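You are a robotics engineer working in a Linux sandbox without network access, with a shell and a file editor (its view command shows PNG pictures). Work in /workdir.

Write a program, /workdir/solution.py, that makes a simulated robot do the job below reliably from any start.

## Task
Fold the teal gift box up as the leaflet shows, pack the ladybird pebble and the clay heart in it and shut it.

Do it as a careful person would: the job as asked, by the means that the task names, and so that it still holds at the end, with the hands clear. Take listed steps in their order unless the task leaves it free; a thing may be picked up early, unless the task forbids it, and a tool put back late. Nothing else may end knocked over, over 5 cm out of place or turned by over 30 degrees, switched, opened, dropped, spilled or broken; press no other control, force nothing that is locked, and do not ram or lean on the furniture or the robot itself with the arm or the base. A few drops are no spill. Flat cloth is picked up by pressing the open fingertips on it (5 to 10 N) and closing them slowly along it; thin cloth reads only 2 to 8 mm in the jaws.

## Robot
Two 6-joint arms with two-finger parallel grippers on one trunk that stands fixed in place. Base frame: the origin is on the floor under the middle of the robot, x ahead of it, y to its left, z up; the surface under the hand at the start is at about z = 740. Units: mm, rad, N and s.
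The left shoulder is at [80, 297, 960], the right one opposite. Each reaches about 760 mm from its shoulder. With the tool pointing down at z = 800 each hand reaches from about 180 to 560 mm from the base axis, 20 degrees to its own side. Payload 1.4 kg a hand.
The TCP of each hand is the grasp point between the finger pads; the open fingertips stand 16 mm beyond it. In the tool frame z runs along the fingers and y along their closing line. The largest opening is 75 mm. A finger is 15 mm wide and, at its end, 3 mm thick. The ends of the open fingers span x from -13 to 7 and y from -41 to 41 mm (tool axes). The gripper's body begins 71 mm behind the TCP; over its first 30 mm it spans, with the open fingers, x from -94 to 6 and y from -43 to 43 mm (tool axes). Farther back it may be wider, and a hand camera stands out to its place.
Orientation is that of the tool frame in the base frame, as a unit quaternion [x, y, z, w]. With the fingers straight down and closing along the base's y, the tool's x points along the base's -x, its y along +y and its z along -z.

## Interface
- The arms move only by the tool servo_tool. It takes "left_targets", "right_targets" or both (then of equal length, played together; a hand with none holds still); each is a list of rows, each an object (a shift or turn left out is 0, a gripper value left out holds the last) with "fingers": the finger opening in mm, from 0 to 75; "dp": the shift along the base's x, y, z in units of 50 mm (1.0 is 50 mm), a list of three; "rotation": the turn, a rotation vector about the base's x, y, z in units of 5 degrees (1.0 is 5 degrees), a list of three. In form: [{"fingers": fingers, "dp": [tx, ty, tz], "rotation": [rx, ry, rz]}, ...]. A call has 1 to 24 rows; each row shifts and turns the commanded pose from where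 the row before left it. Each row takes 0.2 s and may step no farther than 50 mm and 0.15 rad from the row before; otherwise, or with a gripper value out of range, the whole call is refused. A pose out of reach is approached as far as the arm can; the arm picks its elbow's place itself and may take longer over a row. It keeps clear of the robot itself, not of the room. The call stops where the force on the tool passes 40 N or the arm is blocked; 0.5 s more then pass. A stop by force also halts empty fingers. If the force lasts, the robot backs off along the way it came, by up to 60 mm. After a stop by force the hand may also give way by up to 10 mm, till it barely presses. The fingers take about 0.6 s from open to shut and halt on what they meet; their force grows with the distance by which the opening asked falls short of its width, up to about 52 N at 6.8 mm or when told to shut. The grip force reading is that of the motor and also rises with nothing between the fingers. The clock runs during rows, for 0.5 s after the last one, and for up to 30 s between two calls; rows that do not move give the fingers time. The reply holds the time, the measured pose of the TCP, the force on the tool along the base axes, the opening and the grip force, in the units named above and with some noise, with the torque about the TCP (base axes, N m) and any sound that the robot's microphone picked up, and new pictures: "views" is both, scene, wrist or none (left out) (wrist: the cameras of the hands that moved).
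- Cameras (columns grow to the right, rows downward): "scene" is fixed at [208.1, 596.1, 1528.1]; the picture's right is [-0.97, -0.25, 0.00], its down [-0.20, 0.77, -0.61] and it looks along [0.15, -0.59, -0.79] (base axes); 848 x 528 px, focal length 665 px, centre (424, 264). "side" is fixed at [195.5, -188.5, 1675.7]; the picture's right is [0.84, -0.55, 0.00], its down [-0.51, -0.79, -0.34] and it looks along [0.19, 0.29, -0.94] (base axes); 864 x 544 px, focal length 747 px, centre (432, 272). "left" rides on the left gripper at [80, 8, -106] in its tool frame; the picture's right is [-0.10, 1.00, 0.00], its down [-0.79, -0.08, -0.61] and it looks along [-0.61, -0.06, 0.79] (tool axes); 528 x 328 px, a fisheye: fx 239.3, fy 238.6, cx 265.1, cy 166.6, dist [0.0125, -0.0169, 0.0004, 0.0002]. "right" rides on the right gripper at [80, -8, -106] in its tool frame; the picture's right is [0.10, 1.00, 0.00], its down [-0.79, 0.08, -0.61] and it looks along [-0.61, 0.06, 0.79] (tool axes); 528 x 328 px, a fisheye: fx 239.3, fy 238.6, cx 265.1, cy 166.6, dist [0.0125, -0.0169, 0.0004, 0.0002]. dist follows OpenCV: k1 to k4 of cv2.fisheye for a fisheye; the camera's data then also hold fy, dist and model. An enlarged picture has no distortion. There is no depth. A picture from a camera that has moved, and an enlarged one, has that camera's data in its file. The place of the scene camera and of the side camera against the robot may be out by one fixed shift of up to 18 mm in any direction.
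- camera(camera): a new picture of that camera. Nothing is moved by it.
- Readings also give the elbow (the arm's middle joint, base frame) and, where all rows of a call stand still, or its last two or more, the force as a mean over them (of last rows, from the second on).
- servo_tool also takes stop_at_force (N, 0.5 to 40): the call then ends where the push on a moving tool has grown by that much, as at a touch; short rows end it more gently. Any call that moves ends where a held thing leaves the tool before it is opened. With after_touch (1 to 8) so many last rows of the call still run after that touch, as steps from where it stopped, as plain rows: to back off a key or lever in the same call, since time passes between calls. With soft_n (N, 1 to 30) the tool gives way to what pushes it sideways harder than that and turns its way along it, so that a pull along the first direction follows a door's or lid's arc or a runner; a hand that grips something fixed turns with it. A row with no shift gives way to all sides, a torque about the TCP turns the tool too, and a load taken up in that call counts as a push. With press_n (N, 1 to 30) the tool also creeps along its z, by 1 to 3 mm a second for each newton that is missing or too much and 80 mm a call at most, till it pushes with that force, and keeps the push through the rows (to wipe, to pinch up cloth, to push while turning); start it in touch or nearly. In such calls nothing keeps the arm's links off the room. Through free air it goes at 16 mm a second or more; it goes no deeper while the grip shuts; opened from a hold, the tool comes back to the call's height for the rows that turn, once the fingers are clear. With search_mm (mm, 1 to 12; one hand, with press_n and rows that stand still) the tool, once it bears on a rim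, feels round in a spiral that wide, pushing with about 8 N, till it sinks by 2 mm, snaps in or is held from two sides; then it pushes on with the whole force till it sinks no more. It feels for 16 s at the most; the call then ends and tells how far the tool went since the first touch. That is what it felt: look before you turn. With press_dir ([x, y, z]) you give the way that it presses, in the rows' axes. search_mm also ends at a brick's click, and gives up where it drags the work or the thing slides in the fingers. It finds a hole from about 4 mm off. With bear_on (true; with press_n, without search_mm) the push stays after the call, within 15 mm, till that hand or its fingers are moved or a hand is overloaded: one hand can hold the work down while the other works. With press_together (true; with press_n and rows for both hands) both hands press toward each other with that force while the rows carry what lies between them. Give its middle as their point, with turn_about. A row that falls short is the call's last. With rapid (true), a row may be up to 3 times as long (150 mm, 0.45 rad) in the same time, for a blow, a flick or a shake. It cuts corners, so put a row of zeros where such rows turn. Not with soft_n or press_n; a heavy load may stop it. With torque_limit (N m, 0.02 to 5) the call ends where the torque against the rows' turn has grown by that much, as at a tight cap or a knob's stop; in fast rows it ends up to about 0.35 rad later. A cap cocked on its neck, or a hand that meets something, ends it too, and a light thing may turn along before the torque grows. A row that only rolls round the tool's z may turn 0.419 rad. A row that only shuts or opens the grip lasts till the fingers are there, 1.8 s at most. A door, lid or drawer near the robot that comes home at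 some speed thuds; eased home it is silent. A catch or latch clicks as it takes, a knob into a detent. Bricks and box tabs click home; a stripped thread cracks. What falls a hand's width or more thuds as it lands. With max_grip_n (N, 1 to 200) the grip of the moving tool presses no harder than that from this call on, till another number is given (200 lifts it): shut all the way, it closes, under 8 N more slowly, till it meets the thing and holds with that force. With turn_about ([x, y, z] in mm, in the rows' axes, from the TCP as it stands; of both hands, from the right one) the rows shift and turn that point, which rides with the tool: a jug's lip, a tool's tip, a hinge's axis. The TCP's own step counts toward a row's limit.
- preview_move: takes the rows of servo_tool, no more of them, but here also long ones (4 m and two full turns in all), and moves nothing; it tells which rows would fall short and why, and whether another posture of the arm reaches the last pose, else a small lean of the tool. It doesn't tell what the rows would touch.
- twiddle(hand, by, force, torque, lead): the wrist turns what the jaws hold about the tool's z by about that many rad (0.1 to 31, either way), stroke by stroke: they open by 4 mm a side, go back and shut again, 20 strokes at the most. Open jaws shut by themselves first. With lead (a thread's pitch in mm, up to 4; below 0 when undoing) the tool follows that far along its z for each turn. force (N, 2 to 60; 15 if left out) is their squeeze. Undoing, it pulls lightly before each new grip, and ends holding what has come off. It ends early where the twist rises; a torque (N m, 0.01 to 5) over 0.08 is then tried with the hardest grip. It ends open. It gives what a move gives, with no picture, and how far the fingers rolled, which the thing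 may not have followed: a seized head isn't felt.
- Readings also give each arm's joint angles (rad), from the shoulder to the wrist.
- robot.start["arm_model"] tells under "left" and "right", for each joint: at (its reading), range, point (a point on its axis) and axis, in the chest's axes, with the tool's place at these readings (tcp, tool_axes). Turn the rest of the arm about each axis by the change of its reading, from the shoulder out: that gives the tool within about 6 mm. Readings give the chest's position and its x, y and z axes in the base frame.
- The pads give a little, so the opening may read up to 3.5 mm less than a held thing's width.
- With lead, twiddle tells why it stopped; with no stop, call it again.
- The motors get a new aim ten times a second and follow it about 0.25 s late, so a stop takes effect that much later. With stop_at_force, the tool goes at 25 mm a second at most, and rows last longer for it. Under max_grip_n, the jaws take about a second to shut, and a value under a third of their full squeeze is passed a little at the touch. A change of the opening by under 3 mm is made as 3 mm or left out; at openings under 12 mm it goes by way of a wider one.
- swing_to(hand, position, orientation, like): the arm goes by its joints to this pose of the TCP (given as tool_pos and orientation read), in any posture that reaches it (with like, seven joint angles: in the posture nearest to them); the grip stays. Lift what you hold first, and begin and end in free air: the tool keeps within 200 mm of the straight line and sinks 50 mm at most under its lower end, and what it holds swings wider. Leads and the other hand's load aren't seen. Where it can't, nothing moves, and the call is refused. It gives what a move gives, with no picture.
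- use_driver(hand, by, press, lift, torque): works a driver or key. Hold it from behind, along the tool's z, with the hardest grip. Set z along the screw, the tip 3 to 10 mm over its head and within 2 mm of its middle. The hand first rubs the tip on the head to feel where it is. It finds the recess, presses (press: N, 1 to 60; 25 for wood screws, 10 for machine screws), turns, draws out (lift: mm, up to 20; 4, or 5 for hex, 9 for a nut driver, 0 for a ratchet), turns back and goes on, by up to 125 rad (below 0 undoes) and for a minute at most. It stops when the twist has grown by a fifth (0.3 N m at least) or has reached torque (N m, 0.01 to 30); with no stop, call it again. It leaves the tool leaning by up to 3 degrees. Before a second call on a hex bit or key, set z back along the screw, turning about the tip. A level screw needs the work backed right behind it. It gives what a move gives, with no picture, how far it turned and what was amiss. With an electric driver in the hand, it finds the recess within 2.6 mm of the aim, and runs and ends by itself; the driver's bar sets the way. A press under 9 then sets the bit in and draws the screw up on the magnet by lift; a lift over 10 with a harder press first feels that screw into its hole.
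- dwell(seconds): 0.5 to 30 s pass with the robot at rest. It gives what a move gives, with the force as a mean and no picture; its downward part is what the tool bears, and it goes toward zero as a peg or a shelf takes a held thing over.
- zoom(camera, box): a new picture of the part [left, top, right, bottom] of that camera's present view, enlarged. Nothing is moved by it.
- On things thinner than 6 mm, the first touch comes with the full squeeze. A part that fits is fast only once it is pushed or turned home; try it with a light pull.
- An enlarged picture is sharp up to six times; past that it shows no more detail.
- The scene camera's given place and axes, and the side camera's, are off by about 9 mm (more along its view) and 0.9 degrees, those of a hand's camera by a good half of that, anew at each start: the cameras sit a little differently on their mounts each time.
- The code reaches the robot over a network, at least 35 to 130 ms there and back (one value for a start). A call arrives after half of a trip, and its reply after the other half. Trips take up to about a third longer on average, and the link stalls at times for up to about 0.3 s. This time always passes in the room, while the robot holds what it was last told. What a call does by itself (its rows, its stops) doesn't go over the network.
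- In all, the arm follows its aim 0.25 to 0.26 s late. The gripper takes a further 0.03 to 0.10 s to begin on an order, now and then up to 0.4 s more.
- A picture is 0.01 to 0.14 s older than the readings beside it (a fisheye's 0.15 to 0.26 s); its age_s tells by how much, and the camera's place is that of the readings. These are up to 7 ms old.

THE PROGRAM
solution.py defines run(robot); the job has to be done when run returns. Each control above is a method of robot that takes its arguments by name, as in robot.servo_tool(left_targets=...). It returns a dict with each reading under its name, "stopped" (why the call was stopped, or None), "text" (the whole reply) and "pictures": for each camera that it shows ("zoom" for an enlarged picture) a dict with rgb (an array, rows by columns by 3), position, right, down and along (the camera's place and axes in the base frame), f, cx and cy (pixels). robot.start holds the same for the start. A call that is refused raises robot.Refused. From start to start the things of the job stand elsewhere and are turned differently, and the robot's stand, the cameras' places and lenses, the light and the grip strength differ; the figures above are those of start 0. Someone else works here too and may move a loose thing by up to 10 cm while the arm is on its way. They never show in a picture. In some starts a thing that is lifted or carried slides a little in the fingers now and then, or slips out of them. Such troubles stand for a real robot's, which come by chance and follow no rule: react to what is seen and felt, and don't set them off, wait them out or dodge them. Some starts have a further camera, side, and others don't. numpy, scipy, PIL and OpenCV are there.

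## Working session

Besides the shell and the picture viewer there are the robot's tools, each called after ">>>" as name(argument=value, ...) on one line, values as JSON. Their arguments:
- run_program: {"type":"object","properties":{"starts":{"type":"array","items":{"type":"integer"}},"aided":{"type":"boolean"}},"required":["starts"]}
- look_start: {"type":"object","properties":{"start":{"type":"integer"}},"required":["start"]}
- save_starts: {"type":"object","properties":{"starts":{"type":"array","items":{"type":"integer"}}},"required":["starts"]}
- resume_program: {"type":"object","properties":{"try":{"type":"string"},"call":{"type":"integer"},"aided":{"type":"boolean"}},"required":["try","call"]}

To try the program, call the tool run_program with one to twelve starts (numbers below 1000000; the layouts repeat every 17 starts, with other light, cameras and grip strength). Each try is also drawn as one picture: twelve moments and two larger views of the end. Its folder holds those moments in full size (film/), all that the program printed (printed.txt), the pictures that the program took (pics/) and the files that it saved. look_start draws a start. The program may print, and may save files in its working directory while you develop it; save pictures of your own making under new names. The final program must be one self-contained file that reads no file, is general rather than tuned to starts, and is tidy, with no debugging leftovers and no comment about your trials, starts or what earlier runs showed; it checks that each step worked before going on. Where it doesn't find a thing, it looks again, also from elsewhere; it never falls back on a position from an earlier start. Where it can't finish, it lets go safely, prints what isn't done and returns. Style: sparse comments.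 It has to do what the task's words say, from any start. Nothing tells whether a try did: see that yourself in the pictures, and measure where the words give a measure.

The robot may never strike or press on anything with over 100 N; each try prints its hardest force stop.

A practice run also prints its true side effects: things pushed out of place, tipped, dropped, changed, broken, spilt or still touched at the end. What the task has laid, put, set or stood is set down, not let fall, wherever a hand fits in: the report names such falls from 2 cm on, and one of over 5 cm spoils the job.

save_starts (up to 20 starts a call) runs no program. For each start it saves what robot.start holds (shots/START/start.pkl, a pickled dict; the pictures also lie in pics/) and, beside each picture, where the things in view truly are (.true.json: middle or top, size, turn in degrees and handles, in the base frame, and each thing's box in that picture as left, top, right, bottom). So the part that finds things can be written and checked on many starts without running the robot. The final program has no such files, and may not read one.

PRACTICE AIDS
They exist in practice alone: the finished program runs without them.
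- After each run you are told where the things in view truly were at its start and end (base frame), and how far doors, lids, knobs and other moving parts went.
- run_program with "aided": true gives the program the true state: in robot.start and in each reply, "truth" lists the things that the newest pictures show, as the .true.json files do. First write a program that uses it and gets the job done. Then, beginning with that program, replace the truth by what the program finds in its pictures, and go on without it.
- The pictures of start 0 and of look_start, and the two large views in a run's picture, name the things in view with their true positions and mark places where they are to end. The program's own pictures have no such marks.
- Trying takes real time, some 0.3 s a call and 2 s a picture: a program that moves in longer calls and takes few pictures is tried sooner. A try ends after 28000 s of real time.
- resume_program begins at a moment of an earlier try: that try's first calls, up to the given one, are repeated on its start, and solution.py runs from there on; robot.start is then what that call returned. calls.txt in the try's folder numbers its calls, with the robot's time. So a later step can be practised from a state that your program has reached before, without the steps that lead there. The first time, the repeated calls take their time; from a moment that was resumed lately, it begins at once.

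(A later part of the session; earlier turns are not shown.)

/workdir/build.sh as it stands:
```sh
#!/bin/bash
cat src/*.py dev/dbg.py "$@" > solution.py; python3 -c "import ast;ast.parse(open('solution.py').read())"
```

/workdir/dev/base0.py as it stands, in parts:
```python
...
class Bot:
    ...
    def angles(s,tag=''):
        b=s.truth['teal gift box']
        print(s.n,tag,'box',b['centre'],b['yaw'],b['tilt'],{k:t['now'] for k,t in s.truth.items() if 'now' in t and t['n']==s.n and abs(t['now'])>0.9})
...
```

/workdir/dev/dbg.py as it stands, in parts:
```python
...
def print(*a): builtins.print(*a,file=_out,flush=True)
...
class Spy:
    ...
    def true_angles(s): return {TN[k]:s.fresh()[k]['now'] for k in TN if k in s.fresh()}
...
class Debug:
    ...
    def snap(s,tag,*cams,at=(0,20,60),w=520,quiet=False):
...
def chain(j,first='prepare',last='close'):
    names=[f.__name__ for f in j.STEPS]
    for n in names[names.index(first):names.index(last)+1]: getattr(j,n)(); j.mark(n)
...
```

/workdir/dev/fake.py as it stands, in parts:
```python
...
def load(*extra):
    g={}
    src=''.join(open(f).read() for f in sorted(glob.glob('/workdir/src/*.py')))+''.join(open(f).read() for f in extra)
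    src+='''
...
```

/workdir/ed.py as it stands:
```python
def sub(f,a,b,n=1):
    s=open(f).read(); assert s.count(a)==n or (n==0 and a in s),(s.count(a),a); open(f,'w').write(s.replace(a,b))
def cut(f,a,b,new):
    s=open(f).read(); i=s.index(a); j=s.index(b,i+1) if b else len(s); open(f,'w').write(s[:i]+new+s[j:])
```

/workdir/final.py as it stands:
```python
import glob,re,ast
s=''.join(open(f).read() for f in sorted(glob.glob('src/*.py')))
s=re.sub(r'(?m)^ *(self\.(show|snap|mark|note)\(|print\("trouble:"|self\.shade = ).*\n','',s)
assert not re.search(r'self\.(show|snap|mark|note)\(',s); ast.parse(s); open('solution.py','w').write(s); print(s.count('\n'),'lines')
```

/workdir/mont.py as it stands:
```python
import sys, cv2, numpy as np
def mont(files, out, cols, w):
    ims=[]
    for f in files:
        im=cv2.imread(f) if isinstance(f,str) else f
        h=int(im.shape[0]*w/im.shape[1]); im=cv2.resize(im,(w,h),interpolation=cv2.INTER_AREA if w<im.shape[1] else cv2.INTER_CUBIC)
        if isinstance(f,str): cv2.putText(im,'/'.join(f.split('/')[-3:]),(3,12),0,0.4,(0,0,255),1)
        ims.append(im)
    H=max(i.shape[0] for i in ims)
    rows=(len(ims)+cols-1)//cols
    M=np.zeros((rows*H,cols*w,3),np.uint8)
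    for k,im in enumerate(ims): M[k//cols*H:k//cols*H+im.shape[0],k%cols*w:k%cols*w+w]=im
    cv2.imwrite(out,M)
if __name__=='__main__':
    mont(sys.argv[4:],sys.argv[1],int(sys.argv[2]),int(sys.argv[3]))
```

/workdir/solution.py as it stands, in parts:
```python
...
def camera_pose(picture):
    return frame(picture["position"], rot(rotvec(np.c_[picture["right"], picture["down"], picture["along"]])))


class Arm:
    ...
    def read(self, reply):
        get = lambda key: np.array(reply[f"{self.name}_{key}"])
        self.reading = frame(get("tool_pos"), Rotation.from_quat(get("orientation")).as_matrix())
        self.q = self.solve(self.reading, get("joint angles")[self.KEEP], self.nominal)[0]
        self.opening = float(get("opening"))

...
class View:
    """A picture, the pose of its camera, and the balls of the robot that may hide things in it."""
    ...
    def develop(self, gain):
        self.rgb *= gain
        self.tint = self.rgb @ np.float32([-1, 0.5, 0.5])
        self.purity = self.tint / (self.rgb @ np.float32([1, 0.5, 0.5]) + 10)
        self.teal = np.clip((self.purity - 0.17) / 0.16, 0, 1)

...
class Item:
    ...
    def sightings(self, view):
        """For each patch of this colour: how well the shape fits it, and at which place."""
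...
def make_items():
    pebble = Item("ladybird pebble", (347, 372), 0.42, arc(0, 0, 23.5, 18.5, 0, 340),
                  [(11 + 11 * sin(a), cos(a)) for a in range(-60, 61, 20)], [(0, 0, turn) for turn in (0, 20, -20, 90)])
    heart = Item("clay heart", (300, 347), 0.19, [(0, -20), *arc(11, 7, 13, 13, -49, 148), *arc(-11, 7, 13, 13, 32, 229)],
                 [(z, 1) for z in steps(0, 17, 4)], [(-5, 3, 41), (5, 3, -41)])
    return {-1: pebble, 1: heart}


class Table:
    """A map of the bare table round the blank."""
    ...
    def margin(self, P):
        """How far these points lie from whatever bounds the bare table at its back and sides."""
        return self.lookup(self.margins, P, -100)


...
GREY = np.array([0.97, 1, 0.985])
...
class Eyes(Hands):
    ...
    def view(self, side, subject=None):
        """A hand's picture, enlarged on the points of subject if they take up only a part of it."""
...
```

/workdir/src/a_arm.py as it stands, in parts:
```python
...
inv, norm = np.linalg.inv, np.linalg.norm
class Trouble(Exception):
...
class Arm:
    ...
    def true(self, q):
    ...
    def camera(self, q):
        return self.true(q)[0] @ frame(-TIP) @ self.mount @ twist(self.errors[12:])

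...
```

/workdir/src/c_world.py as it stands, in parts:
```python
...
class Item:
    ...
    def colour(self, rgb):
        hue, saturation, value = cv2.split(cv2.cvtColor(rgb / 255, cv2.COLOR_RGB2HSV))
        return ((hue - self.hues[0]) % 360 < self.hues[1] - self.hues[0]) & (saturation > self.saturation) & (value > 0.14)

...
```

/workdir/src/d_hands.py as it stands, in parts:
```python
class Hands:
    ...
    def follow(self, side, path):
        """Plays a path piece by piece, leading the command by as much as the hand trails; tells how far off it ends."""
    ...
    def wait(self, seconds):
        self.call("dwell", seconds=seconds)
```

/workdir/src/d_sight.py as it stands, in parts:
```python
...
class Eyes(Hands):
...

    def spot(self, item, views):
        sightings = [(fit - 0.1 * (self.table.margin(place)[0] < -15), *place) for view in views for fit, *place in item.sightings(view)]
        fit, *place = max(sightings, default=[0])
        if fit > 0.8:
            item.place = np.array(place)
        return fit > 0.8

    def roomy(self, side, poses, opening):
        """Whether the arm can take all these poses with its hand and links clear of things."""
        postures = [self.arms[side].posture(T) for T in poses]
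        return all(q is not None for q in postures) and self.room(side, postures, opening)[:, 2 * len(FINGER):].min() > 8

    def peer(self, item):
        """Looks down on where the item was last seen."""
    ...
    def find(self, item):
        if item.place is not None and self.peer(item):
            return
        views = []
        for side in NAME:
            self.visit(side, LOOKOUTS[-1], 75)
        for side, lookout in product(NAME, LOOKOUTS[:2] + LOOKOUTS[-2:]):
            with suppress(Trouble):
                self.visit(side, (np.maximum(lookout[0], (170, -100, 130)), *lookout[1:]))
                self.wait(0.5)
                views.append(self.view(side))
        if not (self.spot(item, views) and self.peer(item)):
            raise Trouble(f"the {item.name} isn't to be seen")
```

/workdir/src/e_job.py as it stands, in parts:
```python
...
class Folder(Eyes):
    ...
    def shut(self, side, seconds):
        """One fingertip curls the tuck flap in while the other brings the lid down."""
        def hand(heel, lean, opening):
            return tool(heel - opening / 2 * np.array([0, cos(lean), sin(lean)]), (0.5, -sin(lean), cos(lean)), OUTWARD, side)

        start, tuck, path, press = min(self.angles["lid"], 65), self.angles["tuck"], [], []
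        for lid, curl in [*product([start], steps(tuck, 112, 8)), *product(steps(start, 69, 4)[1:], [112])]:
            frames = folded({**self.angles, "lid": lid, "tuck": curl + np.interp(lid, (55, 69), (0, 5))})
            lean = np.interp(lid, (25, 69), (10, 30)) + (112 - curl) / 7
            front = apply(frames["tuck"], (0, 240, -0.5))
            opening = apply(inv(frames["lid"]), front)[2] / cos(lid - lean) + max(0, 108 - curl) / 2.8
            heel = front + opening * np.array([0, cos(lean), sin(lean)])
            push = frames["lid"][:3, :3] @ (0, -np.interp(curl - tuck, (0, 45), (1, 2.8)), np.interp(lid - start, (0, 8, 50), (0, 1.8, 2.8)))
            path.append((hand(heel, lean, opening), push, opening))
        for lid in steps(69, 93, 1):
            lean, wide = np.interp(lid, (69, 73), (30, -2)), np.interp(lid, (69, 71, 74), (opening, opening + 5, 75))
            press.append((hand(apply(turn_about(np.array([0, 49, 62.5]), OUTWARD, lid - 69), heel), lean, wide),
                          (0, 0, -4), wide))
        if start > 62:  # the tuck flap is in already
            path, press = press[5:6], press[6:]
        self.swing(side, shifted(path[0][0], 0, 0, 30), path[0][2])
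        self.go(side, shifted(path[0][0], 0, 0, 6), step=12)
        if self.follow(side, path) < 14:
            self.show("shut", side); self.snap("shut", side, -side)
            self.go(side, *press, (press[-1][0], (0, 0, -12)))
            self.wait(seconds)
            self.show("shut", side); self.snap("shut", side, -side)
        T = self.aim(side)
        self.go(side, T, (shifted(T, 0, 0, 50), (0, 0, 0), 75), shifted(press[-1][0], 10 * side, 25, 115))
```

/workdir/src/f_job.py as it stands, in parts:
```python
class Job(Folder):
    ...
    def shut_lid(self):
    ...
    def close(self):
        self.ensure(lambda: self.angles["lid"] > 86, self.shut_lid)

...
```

```bash
cd /workdir && cp solution.py bak/solution_138.py && cp -r src bak/src_138 && D=runs/138_start386587/pics; ls $D | grep png | tr '\n' ' ' | cut -c1-900; echo; ls $D | grep png | tail -22 | tr '\n' ' '
```

```text
000_left.png 000_right.png 000_scene.png 000_side.png 006_left.png 009_left.png 013_left.png 016_left.png 020_left.png 024_left.png 027_left.png 031_left.png 034_left.png 038_left.png 041_left.png 045_left.png 049_left.png 053_right.png 056_right.png 060_right.png 063_right.png 067_right.png 071_right.png 074_right.png 078_right.png 081_right.png 085_right.png 088_right.png 092_right.png 095_right.png 099_left.png 100_zoom.png 115_left.png 116_zoom.png 122_left.png 126_left.png 131_left.png 134_left.png 138_right.png 141_right.png 146_right.png 149_right.png 154_zoom.png 155_zoom.png 160_left.png 164_left.png 168_left.png 172_left.png 175_right.png 178_right.png 183_right.png 186_right.png 190_zoom.png 191_zoom.png 197_left.png 200_left.png 205_left.png 208_left.png 211_right.png 215_right.png 219_right.png 222_right.png 227_zoom.png 228_zoom.png 239_left.png 240_right.png 258_left.png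 2

718_zoom.png 719_zoom.png 724_left.png 727_left.png 732_left.png 735_left.png 738_right.png 741_right.png 745_right.png 748_right.png 752_zoom.png 753_zoom.png 758_left.png 761_left.png 765_left.png 768_left.png 771_right.png 775_right.png 779_right.png 782_right.png 786_zoom.png 787_zoom.png 
```

```bash
cd /workdir && D=runs/138_start386587/pics; rm -f v/m.png; python3 mont.py v/m.png 4 400 $D/053_right.png $D/092_right.png $D/095_right.png $D/000_right.png $D/771_right.png $D/775_right.png $D/779_right.png $D/782_right.png
```

```text
(no output)
```

View /workdir/v/m.png

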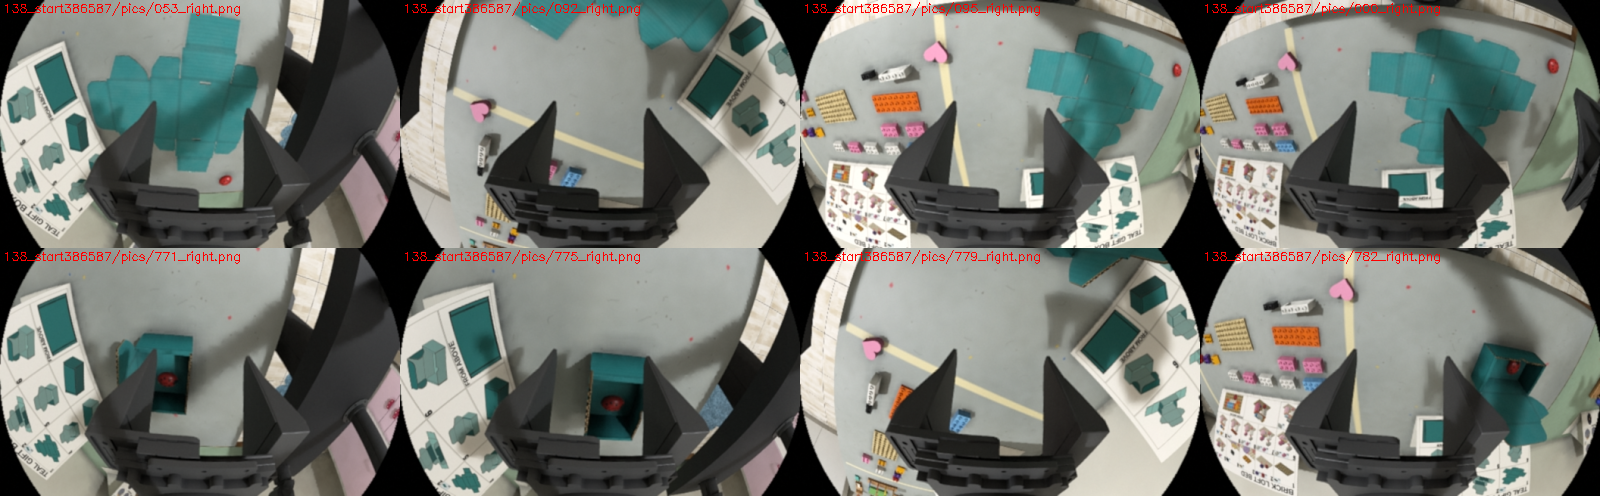

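```bash
cd /workdir && cat > t49.py <<'E'
import sys,glob,json,numpy as np,cv2
exec(open('solution.py').read())
def pic(f):
    j=json.load(open(f[:-4]+'.json')); j=j.get('camera',j) if isinstance(j.get('camera'),dict) else j
    p={k:(np.array(v) if isinstance(v,list) else v) for k,v in j.items()}; p['rgb']=cv2.imread(f)[...,::-1]; return p
def gain(views):
    rgb = np.reshape([view.rgb[::4, ::4] for view in views], (-1, 3)); pale = rgb[rgb.min(1) > 0.6 * rgb.max(1) + 15]
    return GREY / np.median(pale / pale[:, 1:2], 0)
def survey(d):
    out=[]
    for n in('left','right'):
        fs=[f for f in sorted(glob.glob(d+f'/pics/*_{n}.png'))][1:14]
        vs=[View(p,camera_pose(p),[]) for p in map(pic,fs)]; g=gain(vs)
        for f,v in zip(fs,vs): v.develop(g); v.name=f.split('/')[-1][:5]; v.g=g
        out+=vs
    return out
if __name__=='__main__':
    vs=survey(sys.argv[1]); print(vs[0].g.round(2),vs[-1].g.round(2))
    T=Table(vs,np.array([364,-8,-98.])); 
    for it in make_items().values():
        for v in vs:
            for s in it.sightings(v):
                if s[0]>0.6: print(it.name,v.name,np.round(s,2),T.margin(s[1:]))
E
python3 t49.py runs/138_start386587 | grep -v ladybird
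```

```text
[1.03 1.   1.02] [0.97 1.   1.03]
clay heart 006_l [   0.7   294.05 -426.24  264.  ] [-21.24206439]
clay heart 009_l [   0.74  286.28 -440.94  258.  ] [-35.93951706]
clay heart 016_l [   0.73  287.09 -446.95  270.  ] [-41.95316938]
clay heart 020_l [   0.82  286.26 -446.01  252.  ] [-41.01458016]
clay heart 024_l [   0.76  496.88 -534.52  264.  ] [-129.52099484]
clay heart 027_l [   0.79  295.58 -453.59   48.  ] [-48.58975496]
clay heart 038_l [   0.74  489.29 -529.51  270.  ] [-124.50506679]
clay heart 049_l [ 7.5000e-01  5.6451e+02 -7.9019e+02  8.4000e+01] [-100.]
clay heart 049_l [   0.67  302.99 -422.81  276.  ] [-17.81063292]
clay heart 053_r [   0.78 -455.72   -5.68  132.  ] [-100.]
clay heart 071_r [   0.84  318.69 -402.64  270.  ] [2.36240154]
clay heart 088_r [   0.82  321.63 -407.33  270.  ] [-2.33171989]
clay heart 092_r [ 8.0000e-01  3.9839e+02 -9.9302e+02  9.0000e+01] [-100.]
clay heart 092_r [   0.81  313.21 -414.31  258.  ] [-9.30996145]
clay heart 095_r [ 7.0000e-01  6.1607e+02 -7.6061e+02  6.0000e+01] [-100.]
clay heart 095_r [   0.73  519.89 -569.91   54.  ] [-164.91172685]
clay heart 095_r [   0.77  510.   -487.93   72.  ] [-82.93257605]
clay heart 095_r [ 7.8000e-01  4.1355e+02 -9.5986e+02  1.4400e+02] [-100.]
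clay heart 095_r [   0.87  309.1  -412.11  270.  ] [-7.1087852]
```

```bash
cd /workdir && D=runs/138_start795980/pics; F=$(ls $D/*.png | tail -16); set -- $F; rm -f v/m.png; python3 mont.py v/m.png 4 380 ${3} ${4} ${15} ${16}; cat t46.py; ls shots | head -30 | tr '\n' ' '; ls shots/1000/pics | head -20 | tr '\n' ' '
```

```text
import pickle,glob,sys,re
for d in sorted(sum([glob.glob(f'runs/{a}_start*') for a in sys.argv[1:]],[])):
    try: L=pickle.load(open(d+'/log.pkl','rb'))
    except Exception: continue
    S=[]
    for e in L:
        T={t['name'].replace('teal gift box ',''):t for t in e['r'].get('truth',[])}
        if 'lid' in T and 'tuck flap' in T: S.append((T['lid']['now'],T['tuck flap']['now']))
    k=next((i for i,s in enumerate(S) if s[0]>40 and s[1]>40),None)
    if k is None: continue
    m=re.search(r'# \d+ shut R p (\[.*?\]) err (\[.*?\]).* o ([\d.]+)',open(d+'/out.txt').read())
    print(d[5:],'rest %.0f/%.0f'%S[k-1],'mid %.0f/%.0f'%S[k],'end %.1f/%.0f'%S[-1],m and m[1])
0 1 10 1000 1001 1002 1003 1004 1005 1006 1007 1008 1009 1010 1011 1012 1013 1014 1015 1016 1017 1018 11 12 13 14 15 16 2 3 000_left.json 000_left.png 000_left.true.json 000_right.json 000_right.png 000_right.true.json 000_scene.json 000_scene.png 000_scene.true.json 000_side.json 000_side.png 000_side.true.json 
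```

View /workdir/v/m.png

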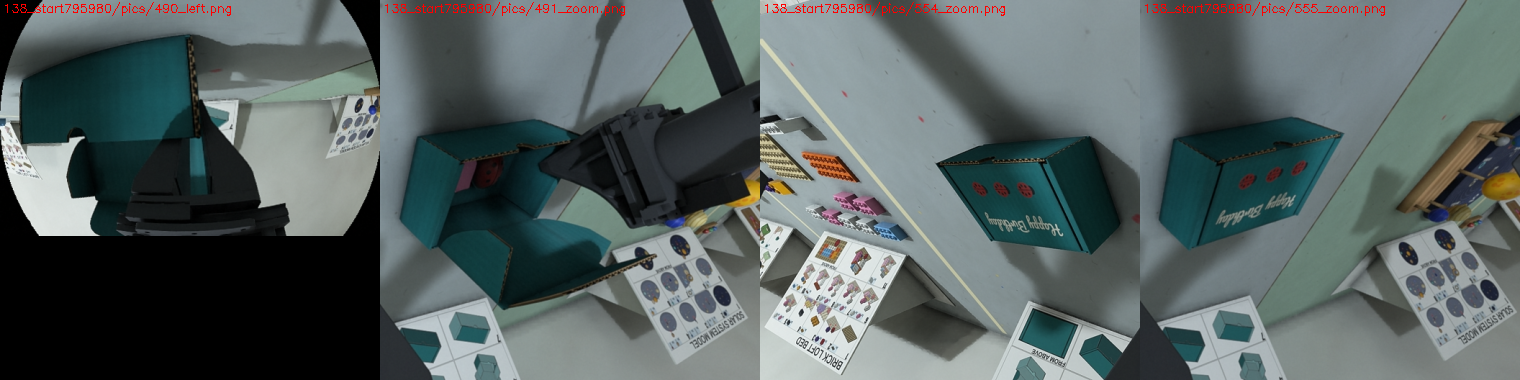

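```bash
cd /workdir && cat > t50.py <<'E'
from t49 import *
from multiprocessing import Pool
def truth(n):
    T={}
    for f in glob.glob(f'shots/{n%17}/pics/*.true.json'):
        j=json.load(open(f)); j=j if isinstance(j,list) else next(v for v in j.values() if isinstance(v,list))
        for t in j: T[t['name']]=t
    return T
def one(d):
    n=int(d.split('start')[1]); T=truth(n); vs=survey(d); s=f'{n:6d}'
    for it in make_items().values():
        c=np.array(T[it.name]['centre'][:2]); S=[x for v in vs for x in it.sightings(v)]
        good=[x[0] for x in S if norm(x[1:3]-c)<65]; bad=[x for x in S if norm(x[1:3]-c)>=100 and 150<x[1]<720 and abs(x[2])<620]
        z=[]
        for f in sorted(glob.glob(d+'/pics/*_zoom.png')):
            p=pic(f)
            if p['f']/p['rgb'].shape[1]>1.3:
                v=View(p,camera_pose(p),[],vs[0].g if p['position'][1]>0 else vs[-1].g); z+=[max([x[0] for x in it.sightings(v)],default=0)]
        b=max(bad,default=(0,0,0))
        s+=f' | true {max(good,default=0):.2f} false {b[0]:.2f} ({b[1]:.0f},{b[2]:.0f}) close {min([x for x in z if x>.5],default=0):.2f}'
    return s
with Pool(6) as P: print('\n'.join(P.map(one,sorted(glob.glob('runs/13[678]_start*')))))
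E
OMP_NUM_THREADS=1 timeout 550 python3 t50.py 2>&1 | tail -33
```

```text
    71 | true 0.96 false 0.84 (286,446) close 0.93 | true 0.96 false 0.86 (468,-466) close 0.93
    72 | true 0.96 false 0.00 (0,0) close 0.93 | true 0.94 false 0.86 (511,-482) close 0.95
    73 | true 0.94 false 0.00 (0,0) close 0.95 | true 0.95 false 0.85 (665,-615) close 0.93
    74 | true 0.96 false 0.00 (0,0) close 0.90 | true 0.93 false 0.70 (547,-562) close 0.90
    75 | true 0.95 false 0.00 (0,0) close 0.96 | true 0.87 false 0.74 (514,-483) close 0.91
    76 | true 0.97 false 0.00 (0,0) close 0.95 | true 0.94 false 0.71 (442,-604) close 0.92
    77 | true 0.95 false 0.00 (0,0) close 0.95 | true 0.92 false 0.77 (575,-445) close 0.93
    78 | true 0.95 false 0.00 (0,0) close 0.90 | true 0.95 false 0.83 (483,-620) close 0.92
    79 | true 0.94 false 0.75 (531,467) close 0.94 | true 0.94 false 0.89 (623,-400) close 0.92
    80 | true 0.96 false 0.00 (0,0) close 0.95 | true 0.93 false 0.78 (484,-451) close 0.94
    81 | true 0.94 false 0.00 (0,0) close 0.95 | true 0.94 false 0.73 (534,-579) close 0.91
    82 | true 0.93 false 0.79 (648,358) close 0.88 | true 0.94 false 0.77 (512,-387) close 0.90
    83 | true 0.97 false 0.00 (0,0) close 0.94 | true 0.95 false 0.76 (438,-435) close 0.92
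    84 | true 0.96 false 0.00 (0,0) close 0.95 | true 0.93 false 0.84 (557,-538) close 0.91
    85 | true 0.96 false 0.85 (316,419) close 0.92 | true 0.95 false 0.86 (441,-408) close 0.94
    86 | true 0.87 false 0.00 (0,0) close 0.92 | true 0.94 false 0.81 (555,-497) close 0.90
    87 | true 0.96 false 0.00 (0,0) close 0.94 | true 0.94 false 0.73 (436,-548) close 0.91
    88 | true 0.96 false 0.82 (312,441) close 0.96 | true 0.94 false 0.87 (493,-579) close 0.90
    89 | true 0.97 false 0.00 (0,0) close 0.95 | true 0.94 false 0.80 (476,-378) close 0.94
    90 | true 0.96 false 0.00 (0,0) close 0.96 | true 0.96 false 0.84 (658,-603) close 0.94
134314 | true 0.96 false 0.78 (646,348) close 0.92 | true 0.95 false 0.86 (561,-566) close 0.93
379457 | true 0.95 false 0.85 (323,435) close 0.84 | true 0.95 false 0.85 (446,-412) close 0.93
386587 | true 0.95 false 0.00 (0,0) close 0.91 | true 0.87 false 0.77 (510,-488) close 0.00
501441 | true 0.96 false 0.00 (0,0) close 0.92 | true 0.91 false 0.76 (561,-445) close 0.93
620770 | true 0.96 false 0.00 (0,0) close 0.93 | true 0.92 false 0.80 (466,-554) close 0.90
692525 | true 0.95 false 0.00 (0,0) close 0.88 | true 0.95 false 0.78 (512,-504) close 0.93
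795980 | true 0.95 false 0.00 (0,0) close 0.91 | true 0.93 false 0.66 (552,-571) close 0.90
828439 | true 0.95 false 0.00 (0,0) close 0.94 | true 0.95 false 0.85 (482,-447) close 0.90
871243 | true 0.96 false 0.00 (0,0) close 0.74 | true 0.92 false 0.82 (352,-375) close 0.92
926324 | true 0.91 false 0.81 (520,475) close 0.96 | true 0.95 false 0.89 (649,-611) close 0.93
928429 | true 0.97 false 0.00 (0,0) close 0.95 | true 0.95 false 0.81 (409,-541) close 0.91
966517 | true 0.96 false 0.00 (0,0) close 0.95 | true 0.95 false 0.81 (570,-539) close 0.91
```

```bash
cd /workdir && cat > t51.py <<'E'
from t49 import *
from mont import mont
it=make_items()[-1]; ims=[]
for d in ['runs/138_start871243','runs/138_start379457','runs/138_start692525','runs/137_start82']:
    vs=survey(d)
    for f in sorted(glob.glob(d+'/pics/*_zoom.png')):
        p=pic(f)
        if p['f']/p['rgb'].shape[1]>1.3:
            v=View(p,camera_pose(p),[],vs[0].g if p['position'][1]>0 else vs[-1].g); z=max([x[0] for x in it.sightings(v)],default=0)
            if z>.5: print(f,round(z,2))
            if .5<z<.89:
                im=np.ascontiguousarray(p['rgb'][...,::-1]); cv2.drawContours(im,cv2.findContours(np.uint8(it.colour(v.rgb)),0,1)[0],-1,(0,255,0),2); ims.append(im)
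mont(ims,'v/m.png',5,260)
E
rm -f v/m.png; python3 t51.py
```

```text
runs/138_start871243/pics/102_zoom.png 0.95
runs/138_start871243/pics/119_zoom.png 0.93
runs/138_start871243/pics/144_zoom.png 0.74
runs/138_start871243/pics/541_zoom.png 0.93
runs/138_start379457/pics/101_zoom.png 0.93
runs/138_start379457/pics/117_zoom.png 0.91
runs/138_start379457/pics/486_zoom.png 0.93
runs/138_start379457/pics/506_zoom.png 0.84
runs/138_start692525/pics/102_zoom.png 0.88
runs/138_start692525/pics/470_zoom.png 0.88
runs/137_start82/pics/101_zoom.png 0.88
runs/137_start82/pics/117_zoom.png 0.93
runs/137_start82/pics/427_zoom.png 0.94
```

View /workdir/v/m.png

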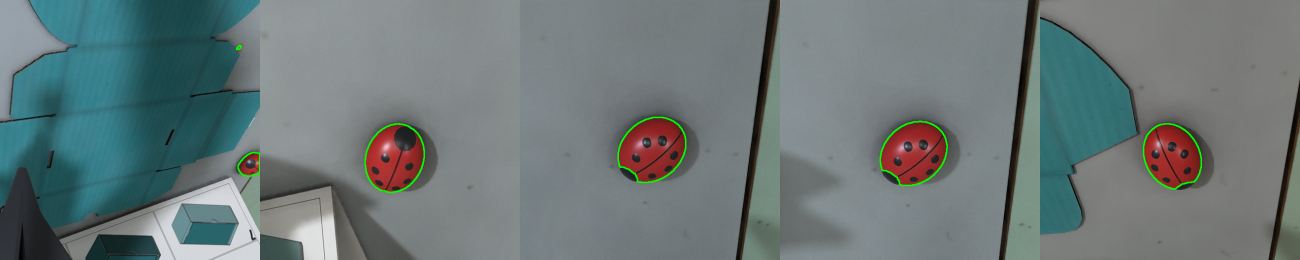

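```bash
cd /workdir && python3 - <<'E'
from ed import sub,cut
S='src/d_sight.py'
cut(S,'    def spot(self','    def roomy','''    def spot(self, item, views, least=0.8):
        """The places where the views seem to show the item, likeliest first; beyond the bare table they count less."""
        sightings = [(fit + min(self.table.margin(place)[0], 0) / 1000, *place) for view in views for fit, *place in item.sightings(view)]
        places = []
        for fit, *place in sorted(sightings, reverse=True):
            if fit > least and all(norm((other - place)[:2]) > 60 for other in places):
                places.append(np.array(place))
        if places:
            item.place = places[0]
        return places

''')
sub(S,'''        if not (self.spot(item, views) and self.peer(item)):
            raise Trouble(f"the {item.name} isn't to be seen")''','''        places = self.spot(item, views, 0.74)
        for place in places[:3] + places[:1]:
            item.place = place
            if self.peer(item):
                return
        raise Trouble(f"the {item.name} isn't to be seen")''')
E
sed -n '/^def chain/,$p' dev/dbg.py | cut -c1-220
cat > dev/x5.py <<'E'

def main(j):
    chain(j)
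    for k in range(3):
        j.wait(30 if k else 0.5); j.snap('end',1,-1,quiet=True); print('END',j.robot.true_angles().get('lid'),round(j.angles['lid'],1))
E
./build.sh dev/x5.py
```

```text
def chain(j,first='prepare',last='close'):
    names=[f.__name__ for f in j.STEPS]
    for n in names[names.index(first):names.index(last)+1]: getattr(j,n)(); j.mark(n)
def closeup(j,side,P,half,tag):
    arm,lens=j.arms[side],j.lenses[side]; m=np.clip(lens.project(apply(inv(arm.camera(arm.links)),P)),half,lens.size-half)
    j.save(j.robot.zoom(camera=arm.name,box=[int(p) for p in (*m-half,*m+half)])['pictures']['zoom'],tag)
```

>>> run_program(starts=[386587,795980], aided=true)

```text
start 386587: the program ran to its end; ended at 1116 s after 624 calls; force stops 0; side effects: none; picture: runs/139_start386587/film.png
truly, at the start (base frame, mm): teal gift box middle [364.0, -8.0, 741.0], turned -98.0 degrees; ladybird pebble middle [286.0, 249.0, 751.0], turned -126.0 degrees; teal gift box inside top [368.0, -8.0, 743.0], turned -98.0 degrees; clay heart middle [290.0, -398.0, 748.0], turned -104.0 degrees; teal gift box right wall top middle [345.0, -154.0, 741.0], turned to -0.0 degrees (shut 90.0, open 0.0); teal gift box right inner wall middle [340.0, -187.0, 741.0], turned to -0.0 degrees (shut 90.0, open 0.0); teal gift box right front ear middle [273.0, -98.0, 741.0], turned to -0.0 degrees (shut 90.0, open 0.0); teal gift box right outer wall middle [349.0, -121.0, 741.0], turned to -0.0 degrees (shut 90.0, open 0.0); teal gift box left front ear middle [300.0, 103.0, 741.0], turned to -0.0 degrees (shut 90.0, open 0.0); teal gift box front wall middle [286.0, 3.0, 741.0], turned to 0.0 degrees (shut 90.0, open 0.0); teal gift box left outer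 wall middle [379.0, 105.0, 741.0], turned to -0.0 degrees (shut 90.0, open 0.0); teal gift box right back ear middle [428.0, -118.0, 741.0], turned to 0.0 degrees (shut 90.0, open 0.0); teal gift box left wall top middle [384.0, 139.0, 741.0], turned to -0.0 degrees (shut 90.0, open 0.0); teal gift box left inner wall middle [388.0, 172.0, 741.0], turned to -0.0 degrees (shut 90.0, open 0.0); teal gift box left back ear middle [455.0, 82.0, 741.0], turned to 0.0 degrees (shut 90.0, open 0.0); teal gift box back wall middle [443.0, -18.0, 741.0], turned to -0.0 degrees (shut 90.0, open 0.0)
truly, at the end (base frame, mm): teal gift box middle [424.0, 1.0, 741.0], turned -91.0 degrees; ladybird pebble middle [426.0, 28.0, 754.0], turned -173.0 degrees; teal gift box inside top [428.0, 1.0, 743.0], turned -91.0 degrees; clay heart middle [424.0, -28.0, 751.0], turned -43.0 degrees; teal gift box left wall top middle [426.0, 81.0, 802.0], turned to 92.7 degrees (shut 90.0, open 0.0); teal gift box right wall top middle [422.0, -79.0, 802.0], turned to 91.8 degrees (shut 90.0, open 0.0); teal gift box left front ear middle [398.0, 82.0, 771.0], turned to 90.0 degrees (shut 90.0, open 0.0); teal gift box left outer wall middle [426.0, 85.0, 772.0], turned to 89.6 degrees (shut 90.0, open 0.0); teal gift box right outer wall middle [422.0, -82.0, 772.0], turned to 89.6 degrees (shut 90.0, open 0.0); teal gift box right front ear middle [394.0, -78.0, 771.0], turned to 89.4 degrees (shut 90.0, open 0.0); teal gift box left inner wall middle [426.0, 78.0, 773.0], turned to 86.6 degrees (shut 90.0, open 0.0); teal gift box left lid wing middle [427.0, 71.0, 778.0], turned to 94.6 degrees (shut 90.0, open 0.0); teal gift box right inner wall middle [422.0, -75.0, 773.0], turned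 to 87.6 degrees (shut 90.0, open 0.0); teal gift box right lid wing middle [424.0, -69.0, 778.0], turned to 95.4 degrees (shut 90.0, open 0.0); teal gift box left back ear middle [453.0, 80.0, 770.0], turned to 90.0 degrees (shut 90.0, open 0.0); teal gift box right back ear middle [449.0, -79.0, 770.0], turned to 89.4 degrees (shut 90.0, open 0.0)
truly, parts that move: teal gift box right wall top turns from 90 (shut) to 0 (open) degrees: -0 at the start, -0.1 to 93.8 on the way, 91.8 at the end; teal gift box right inner wall turns from 90 (shut) to 0 (open) degrees: -0 at the start, -0 to 138.6 on the way, 87.6 at the end; teal gift box right front ear turns from 90 (shut) to 0 (open) degrees: -0 at the start, -0 to 172 on the way, 89.4 at the end; teal gift box right outer wall turns from 90 (shut) to 0 (open) degrees: -0 at the start, -0.1 to 90.5 on the way, 89.6 at the end; teal gift box left front ear turns from 90 (shut) to 0 (open) degrees: -0 at the start, -0 to 169.9 on the way, 90 at the end; teal gift box front wall turns from 90 (shut) to 0 (open) degrees: 0 at the start, 0 to 125.8 on the way, 89.2 at the end; teal gift box left outer wall turns from 90 (shut) to 0 (open) degrees: -0 at the start, -1.8 to 90.5 on the way, 89.6 at the end; teal gift box right back ear turns from 90 (shut) to 0 (open) degrees: 0 at the start, -0.7 to 164.6 on the way, 89.4 at the end

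start 795980: the program ran to its end; ended at 1095 s after 595 calls; force stops 0; side effects: none; picture: runs/139_start795980/film.png
truly, at the start (base frame, mm): teal gift box middle [442.0, -62.0, 741.0], turned -59.0 degrees; ladybird pebble middle [575.0, 180.0, 751.0], turned 153.0 degrees; teal gift box inside top [446.0, -60.0, 743.0], turned -59.0 degrees; clay heart middle [496.0, -356.0, 748.0], turned 162.0 degrees; teal gift box right front ear middle [427.0, -189.0, 741.0], turned to -0.0 degrees (shut 90.0, open 0.0); teal gift box right wall top middle [518.0, -189.0, 741.0], turned to -0.0 degrees (shut 90.0, open 0.0); teal gift box front wall middle [374.0, -102.0, 741.0], turned to 0.0 degrees (shut 90.0, open 0.0); teal gift box right inner wall middle [535.0, -217.0, 741.0], turned to -0.0 degrees (shut 90.0, open 0.0); teal gift box right outer wall middle [500.0, -160.0, 741.0], turned to -0.0 degrees (shut 90.0, open 0.0); mercury ball middle [423.0, 613.0, 773.0], turned -170.0 degrees; white one-by-four window frame middle [372.0, -543.0, 761.0], turned 93.0 degrees; teal gift box right back ear middle [561.0, -109.0, 741.0], turned to 0.0 degrees (shut 90.0, open 0.0); teal gift box left front ear middle [323.0, -15.0, 741.0], turned to -0.0 degrees (shut 90.0, open 0.0); teal gift box back wall middle [511.0, -21.0, 741.0], turned to -0.0 degrees (shut 90.0, open 0.0); pink two-by-three brick middle [524.0, -535.0, 752.0], turned -88.0 degrees; orange three-by-eight building plate middle [449.0, -575.0, 745.0], turned 89.0 degrees
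truly, at the end (base frame, mm): teal gift box middle [428.0, 1.0, 741.0], turned -89.0 degrees; ladybird pebble middle [427.0, 26.0, 754.0], turned -176.0 degrees; teal gift box inside top [432.0, 1.0, 743.0], turned -89.0 degrees; clay heart middle [428.0, -19.0, 751.0], turned 139.0 degrees; teal gift box left wall top middle [427.0, 81.0, 802.0], turned to 92.8 degrees (shut 90.0, open 0.0); teal gift box right wall top middle [430.0, -79.0, 802.0], turned to 90.9 degrees (shut 90.0, open 0.0); teal gift box left front ear middle [399.0, 81.0, 771.0], turned to 89.5 degrees (shut 90.0, open 0.0); teal gift box right front ear middle [402.0, -80.0, 771.0], turned to 89.5 degrees (shut 90.0, open 0.0); teal gift box left outer wall middle [427.0, 84.0, 772.0], turned to 89.6 degrees (shut 90.0, open 0.0); teal gift box right outer wall middle [430.0, -83.0, 772.0], turned to 89.6 degrees (shut 90.0, open 0.0); teal gift box left inner wall middle [427.0, 77.0, 773.0], turned to 86.5 degrees (shut 90.0, open 0.0); teal gift box right inner wall middle [429.0, -75.0, 773.0], turned to 88.4 degrees (shut 90.0, open 0.0); teal gift box left lid wing middle [429.0, 71.0, 778.0], turned to 94.3 degrees (shut 90.0, open 0.0); teal gift box right lid wing middle [431.0, -69.0, 778.0], turned to 95.1 degrees (shut 90.0, open 0.0); teal gift box left back ear middle [454.0, 81.0, 770.0], turned to 90.0 degrees (shut 90.0, open 0.0); teal gift box right back ear middle [457.0, -79.0, 770.0], turned to 89.5 degrees (shut 90.0, open 0.0)
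truly, parts that move: teal gift box right front ear turns from 90 (shut) to 0 (open) degrees: -0 at the start, -0 to 171.8 on the way, 89.5 at the end; teal gift box right wall top turns from 90 (shut) to 0 (open) degrees: -0 at the start, -0 to 94 on the way, 90.9 at the end; teal gift box front wall turns from 90 (shut) to 0 (open) degrees: 0 at the start, 0 to 123.6 on the way, 89.2 at the end; teal gift box right inner wall turns from 90 (shut) to 0 (open) degrees: -0 at the start, -0 to 136.7 on the way, 88.4 at the end; teal gift box right outer wall turns from 90 (shut) to 0 (open) degrees: -0 at the start, -0.1 to 90.4 on the way, 89.6 at the end; teal gift box right back ear turns from 90 (shut) to 0 (open) degrees: 0 at the start, -0.8 to 171.2 on the way, 89.5 at the end; teal gift box left front ear turns from 90 (shut) to 0 (open) degrees: -0 at the start, -0 to 169.3 on the way, 89.5 at the end; teal gift box back wall turns from 90 (shut) to 0 (open) degrees: -0 at the start, -0 to 93 on the way, 91.2 at the end
```

```bash
cd /workdir && grep -h END runs/139_start*/out.txt | tr '\n' ';'; echo; tail -16 runs/138_start795980/calls.txt | tr '\n' ';'; cat > solution.py <<'E'
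def run(robot):
    for k in range(5):
        r = robot.camera(camera="left")
        print({t["name"][14:]: t.get("now") for t in r["truth"] if t["name"].endswith(("lid", "tuck flap"))})
        robot.dwell(seconds=30)
E
```

```text
END None 91.7;END None 91.7;END None 91.7;END None 92.2;END None 92.2;END None 92.2;
486 978.1 s servo_tool;487 979.2 s servo_tool;488 984.7 s servo_tool;489 986.7 s servo_tool;490 988.3 s servo_tool;491 989.8 s servo_tool;492 996.4 s servo_tool;493 997.2 s servo_tool;494 998.0 s swing_to;495 999.7 s servo_tool;496 1001.1 s servo_tool;497 1003.3 s servo_tool;498 1004.1 s swing_to;499 1005.2 s dwell;500 1005.3 s zoom;501 1005.5 s zoom;
```

>>> resume_program(try="138_start795980", call=499, aided=true)

```text
start 795980: the program ran to its end; ended at 1159 s after 10 calls; force stops 1, the hardest at 40 N; side effects: none; picture: runs/140_start795980/film.png
truly, at the start (base frame, mm): teal gift box middle [442.0, -62.0, 741.0], turned -59.0 degrees; ladybird pebble middle [575.0, 180.0, 751.0], turned 153.0 degrees; teal gift box inside top [446.0, -60.0, 743.0], turned -59.0 degrees; clay heart middle [496.0, -356.0, 748.0], turned 162.0 degrees; teal gift box right front ear middle [427.0, -189.0, 741.0], turned to -0.0 degrees (shut 90.0, open 0.0); teal gift box right wall top middle [518.0, -189.0, 741.0], turned to -0.0 degrees (shut 90.0, open 0.0); teal gift box front wall middle [374.0, -102.0, 741.0], turned to 0.0 degrees (shut 90.0, open 0.0); teal gift box right inner wall middle [535.0, -217.0, 741.0], turned to -0.0 degrees (shut 90.0, open 0.0); teal gift box right outer wall middle [500.0, -160.0, 741.0], turned to -0.0 degrees (shut 90.0, open 0.0); mercury ball middle [423.0, 613.0, 773.0],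 turned -170.0 degrees; white one-by-four window frame middle [372.0, -543.0, 761.0], turned 93.0 degrees; teal gift box right back ear middle [561.0, -109.0, 741.0], turned to 0.0 degrees (shut 90.0, open 0.0); teal gift box left front ear middle [323.0, -15.0, 741.0], turned to -0.0 degrees (shut 90.0, open 0.0); teal gift box back wall middle [511.0, -21.0, 741.0], turned to -0.0 degrees (shut 90.0, open 0.0); pink two-by-three brick middle [524.0, -535.0, 752.0], turned -88.0 degrees; orange three-by-eight building plate middle [449.0, -575.0, 745.0], turned 89.0 degrees
truly, at the end (base frame, mm): teal gift box middle [433.0, 0.0, 741.0], turned -85.0 degrees; ladybird pebble middle [431.0, 25.0, 754.0], turned -173.0 degrees; teal gift box inside top [437.0, 0.0, 743.0], turned -85.0 degrees; clay heart middle [434.0, -21.0, 751.0], turned 144.0 degrees; teal gift box left wall top middle [426.0, 80.0, 802.0], turned to 92.6 degrees (shut 90.0, open 0.0); teal gift box right wall top middle [440.0, -80.0, 802.0], turned to 91.3 degrees (shut 90.0, open 0.0); teal gift box right front ear middle [412.0, -82.0, 771.0], turned to 89.8 degrees (shut 90.0, open 0.0); teal gift box left outer wall middle [426.0, 83.0, 772.0], turned to 89.6 degrees (shut 90.0, open 0.0); teal gift box right outer wall middle [440.0, -84.0, 772.0], turned to 89.6 degrees (shut 90.0, open 0.0); teal gift box left front ear middle [398.0, 77.0, 771.0], turned to 90.0 degrees (shut 90.0, open 0.0); teal gift box left inner wall middle [426.0, 76.0, 773.0], turned to 86.7 degrees (shut 90.0, open 0.0); teal gift box left lid wing middle [428.0, 70.0, 780.0], turned to 94.6 degrees (shut 90.0, open 0.0); teal gift box right inner wall middle [439.0, -76.0, 773.0], turned to 88.0 degrees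 (shut 90.0, open 0.0); teal gift box right lid wing middle [440.0, -71.0, 780.0], turned to 93.8 degrees (shut 90.0, open 0.0); teal gift box left back ear middle [453.0, 82.0, 770.0], turned to 90.1 degrees (shut 90.0, open 0.0); teal gift box right back ear middle [467.0, -78.0, 770.0], turned to 89.4 degrees (shut 90.0, open 0.0)
truly, parts that move: teal gift box right front ear turns from 90 (shut) to 0 (open) degrees: -0 at the start, -0 to 171.2 on the way, 89.8 at the end; teal gift box right wall top turns from 90 (shut) to 0 (open) degrees: -0 at the start, -0 to 94 on the way, 91.3 at the end; teal gift box front wall turns from 90 (shut) to 0 (open) degrees: 0 at the start, 0 to 123.6 on the way, 89.3 at the end; teal gift box right inner wall turns from 90 (shut) to 0 (open) degrees: -0 at the start, -0 to 138.9 on the way, 88 at the end; teal gift box right outer wall turns from 90 (shut) to 0 (open) degrees: -0 at the start, -0.1 to 90.5 on the way, 89.6 at the end; teal gift box right back ear turns from 90 (shut) to 0 (open) degrees: 0 at the start, -0.7 to 159.2 on the way, 89.4 at the end; teal gift box left front ear turns from 90 (shut) to 0 (open) degrees: -0 at the start, -0 to 170.7 on the way, 90 at the end; teal gift box back wall turns from 90 (shut) to 0 (open) degrees: -0 at the start, -0 to 93 on the way, 91.1 at the end
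{}
{}
{}
{}
{}
```

```bash
cd /workdir && python3 final.py
```

```text
1627 lines
```

```bash
cd /workdir && python3 - <<'E'
from ed import sub
sub('src/f_job.py','self.angles["lid"] > 86, self.shut_lid','self.angles["lid"] > 89 - self.attempt, self.shut_lid')
E
cat > dev/x6.py <<'E'

def main(j):
    j.attempt=1; j.shut_lid(); print('END',j.angles['lid'])
E
./build.sh runs/139_start795980/mark_close.txt dev/x6.py; grep "MARK close" runs/139_start795980/out.txt
```

```text
MARK close 586 t=1031 cpu=47
```

>>> resume_program(try="139_start795980", call=586, aided=true)

```text
start 795980: the program ran to its end; ended at 1057 s after 18 calls; force stops 0; side effects: none; picture: runs/141_start795980/film.png
truly, at the start (base frame, mm): teal gift box middle [442.0, -62.0, 741.0], turned -59.0 degrees; ladybird pebble middle [575.0, 180.0, 751.0], turned 153.0 degrees; teal gift box inside top [446.0, -60.0, 743.0], turned -59.0 degrees; clay heart middle [496.0, -356.0, 748.0], turned 162.0 degrees; teal gift box right front ear middle [427.0, -189.0, 741.0], turned to -0.0 degrees (shut 90.0, open 0.0); teal gift box right wall top middle [518.0, -189.0, 741.0], turned to -0.0 degrees (shut 90.0, open 0.0); teal gift box front wall middle [374.0, -102.0, 741.0], turned to 0.0 degrees (shut 90.0, open 0.0); teal gift box right inner wall middle [535.0, -217.0, 741.0], turned to -0.0 degrees (shut 90.0, open 0.0); teal gift box right outer wall middle [500.0, -160.0, 741.0], turned to -0.0 degrees (shut 90.0, open 0.0); mercury ball middle [423.0, 613.0, 773.0], turned -170.0 degrees; white one-by-four window frame middle [372.0, -543.0, 761.0], turned 93.0 degrees; teal gift box right back ear middle [561.0, -109.0, 741.0], turned to 0.0 degrees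 (shut 90.0, open 0.0); teal gift box left front ear middle [323.0, -15.0, 741.0], turned to -0.0 degrees (shut 90.0, open 0.0); teal gift box back wall middle [511.0, -21.0, 741.0], turned to -0.0 degrees (shut 90.0, open 0.0); pink two-by-three brick middle [524.0, -535.0, 752.0], turned -88.0 degrees; orange three-by-eight building plate middle [449.0, -575.0, 745.0], turned 89.0 degrees
truly, at the end (base frame, mm): teal gift box middle [428.0, 1.0, 741.0], turned -89.0 degrees; ladybird pebble middle [427.0, 26.0, 754.0], turned -176.0 degrees; teal gift box inside top [432.0, 1.0, 743.0], turned -89.0 degrees; clay heart middle [428.0, -19.0, 751.0], turned 139.0 degrees; teal gift box right wall top middle [430.0, -79.0, 802.0], turned to 90.9 degrees (shut 90.0, open 0.0); teal gift box left wall top middle [427.0, 81.0, 802.0], turned to 92.7 degrees (shut 90.0, open 0.0); teal gift box right front ear middle [402.0, -80.0, 771.0], turned to 89.5 degrees (shut 90.0, open 0.0); teal gift box right outer wall middle [430.0, -83.0, 772.0], turned to 89.6 degrees (shut 90.0, open 0.0); teal gift box left front ear middle [399.0, 80.0, 771.0], turned to 90.0 degrees (shut 90.0, open 0.0); teal gift box left outer wall middle [427.0, 84.0, 772.0], turned to 89.6 degrees (shut 90.0, open 0.0); teal gift box right inner wall middle [430.0, -76.0, 773.0], turned to 88.4 degrees (shut 90.0, open 0.0); teal gift box left inner wall middle [427.0, 77.0, 773.0], turned to 86.6 degrees (shut 90.0, open 0.0); teal gift box right lid wing middle [431.0, -69.0, 778.0], turned to 95.1 degrees (shut 90.0, open 0.0); teal gift box left lid wing middle [429.0, 71.0, 778.0], turned to 94.3 degrees (shut 90.0, open 0.0); teal gift box right back ear middle [457.0, -79.0, 770.0],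 turned to 89.5 degrees (shut 90.0, open 0.0); teal gift box left back ear middle [454.0, 81.0, 770.0], turned to 90.0 degrees (shut 90.0, open 0.0)
truly, parts that move: teal gift box right front ear turns from 90 (shut) to 0 (open) degrees: -0 at the start, -0 to 171.8 on the way, 89.5 at the end; teal gift box right wall top turns from 90 (shut) to 0 (open) degrees: -0 at the start, -0 to 94 on the way, 90.9 at the end; teal gift box front wall turns from 90 (shut) to 0 (open) degrees: 0 at the start, 0 to 123.6 on the way, 89.2 at the end; teal gift box right inner wall turns from 90 (shut) to 0 (open) degrees: -0 at the start, -0 to 136.7 on the way, 88.4 at the end; teal gift box right outer wall turns from 90 (shut) to 0 (open) degrees: -0 at the start, -0.1 to 90.4 on the way, 89.6 at the end; teal gift box right back ear turns from 90 (shut) to 0 (open) degrees: 0 at the start, -0.8 to 171.2 on the way, 89.5 at the end; teal gift box left front ear turns from 90 (shut) to 0 (open) degrees: -0 at the start, -0 to 169.3 on the way, 90 at the end; teal gift box back wall turns from 90 (shut) to 0 (open) degrees: -0 at the start, -0 to 93 on the way, 91.2 at the end
```

```bash
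cd /workdir && cut -c1-170 runs/141_start795980/out.txt | tail -14; python3 final.py; python3 -c "
import random; random.seed(9); print([17*random.randrange(6000,58000)+k for k in (7,1,2,3,4,5,6,10,11,14,16,0)])"
```

```text
593 shut_lid [427.    0.1 -89.3] tL=94 iL=86 iR=88 | err [ 1.  -1.4 -0.3] tL=-6 iL=5 iR=3 sh 0.93  
596 follow [  0.  -39.8  76.6] miss [-7.8  7.  11.7] lead [0. 0. 0.]
604 shut_lid [427.1  -0.2 -89.3] tL=93 iL=87 tR=91 iR=88 | err [ 1.4  0.2 -0.2] tL=-4 iL=4 tR=-3 iR=3 sh 0.95  
END 90.52772227065812
1627 lines
[617838, 785180, 517907, 399605, 256347, 309388, 855854, 109167, 478935, 662164, 618646, 775693]
```

```bash
cd /workdir && python3 - <<'E'
from ed import sub
sub('src/e_job.py','''        if start > 62:  # the tuck flap is in already
''','''        tucked_in = start > 62
        if tucked_in:
''')
sub('src/e_job.py','if self.follow(side, path) < 14:','if tucked_in or self.follow(side, path) < 14:')
E
./build.sh runs/139_start795980/mark_close.txt dev/x6.py
```

```text
(no output)
```

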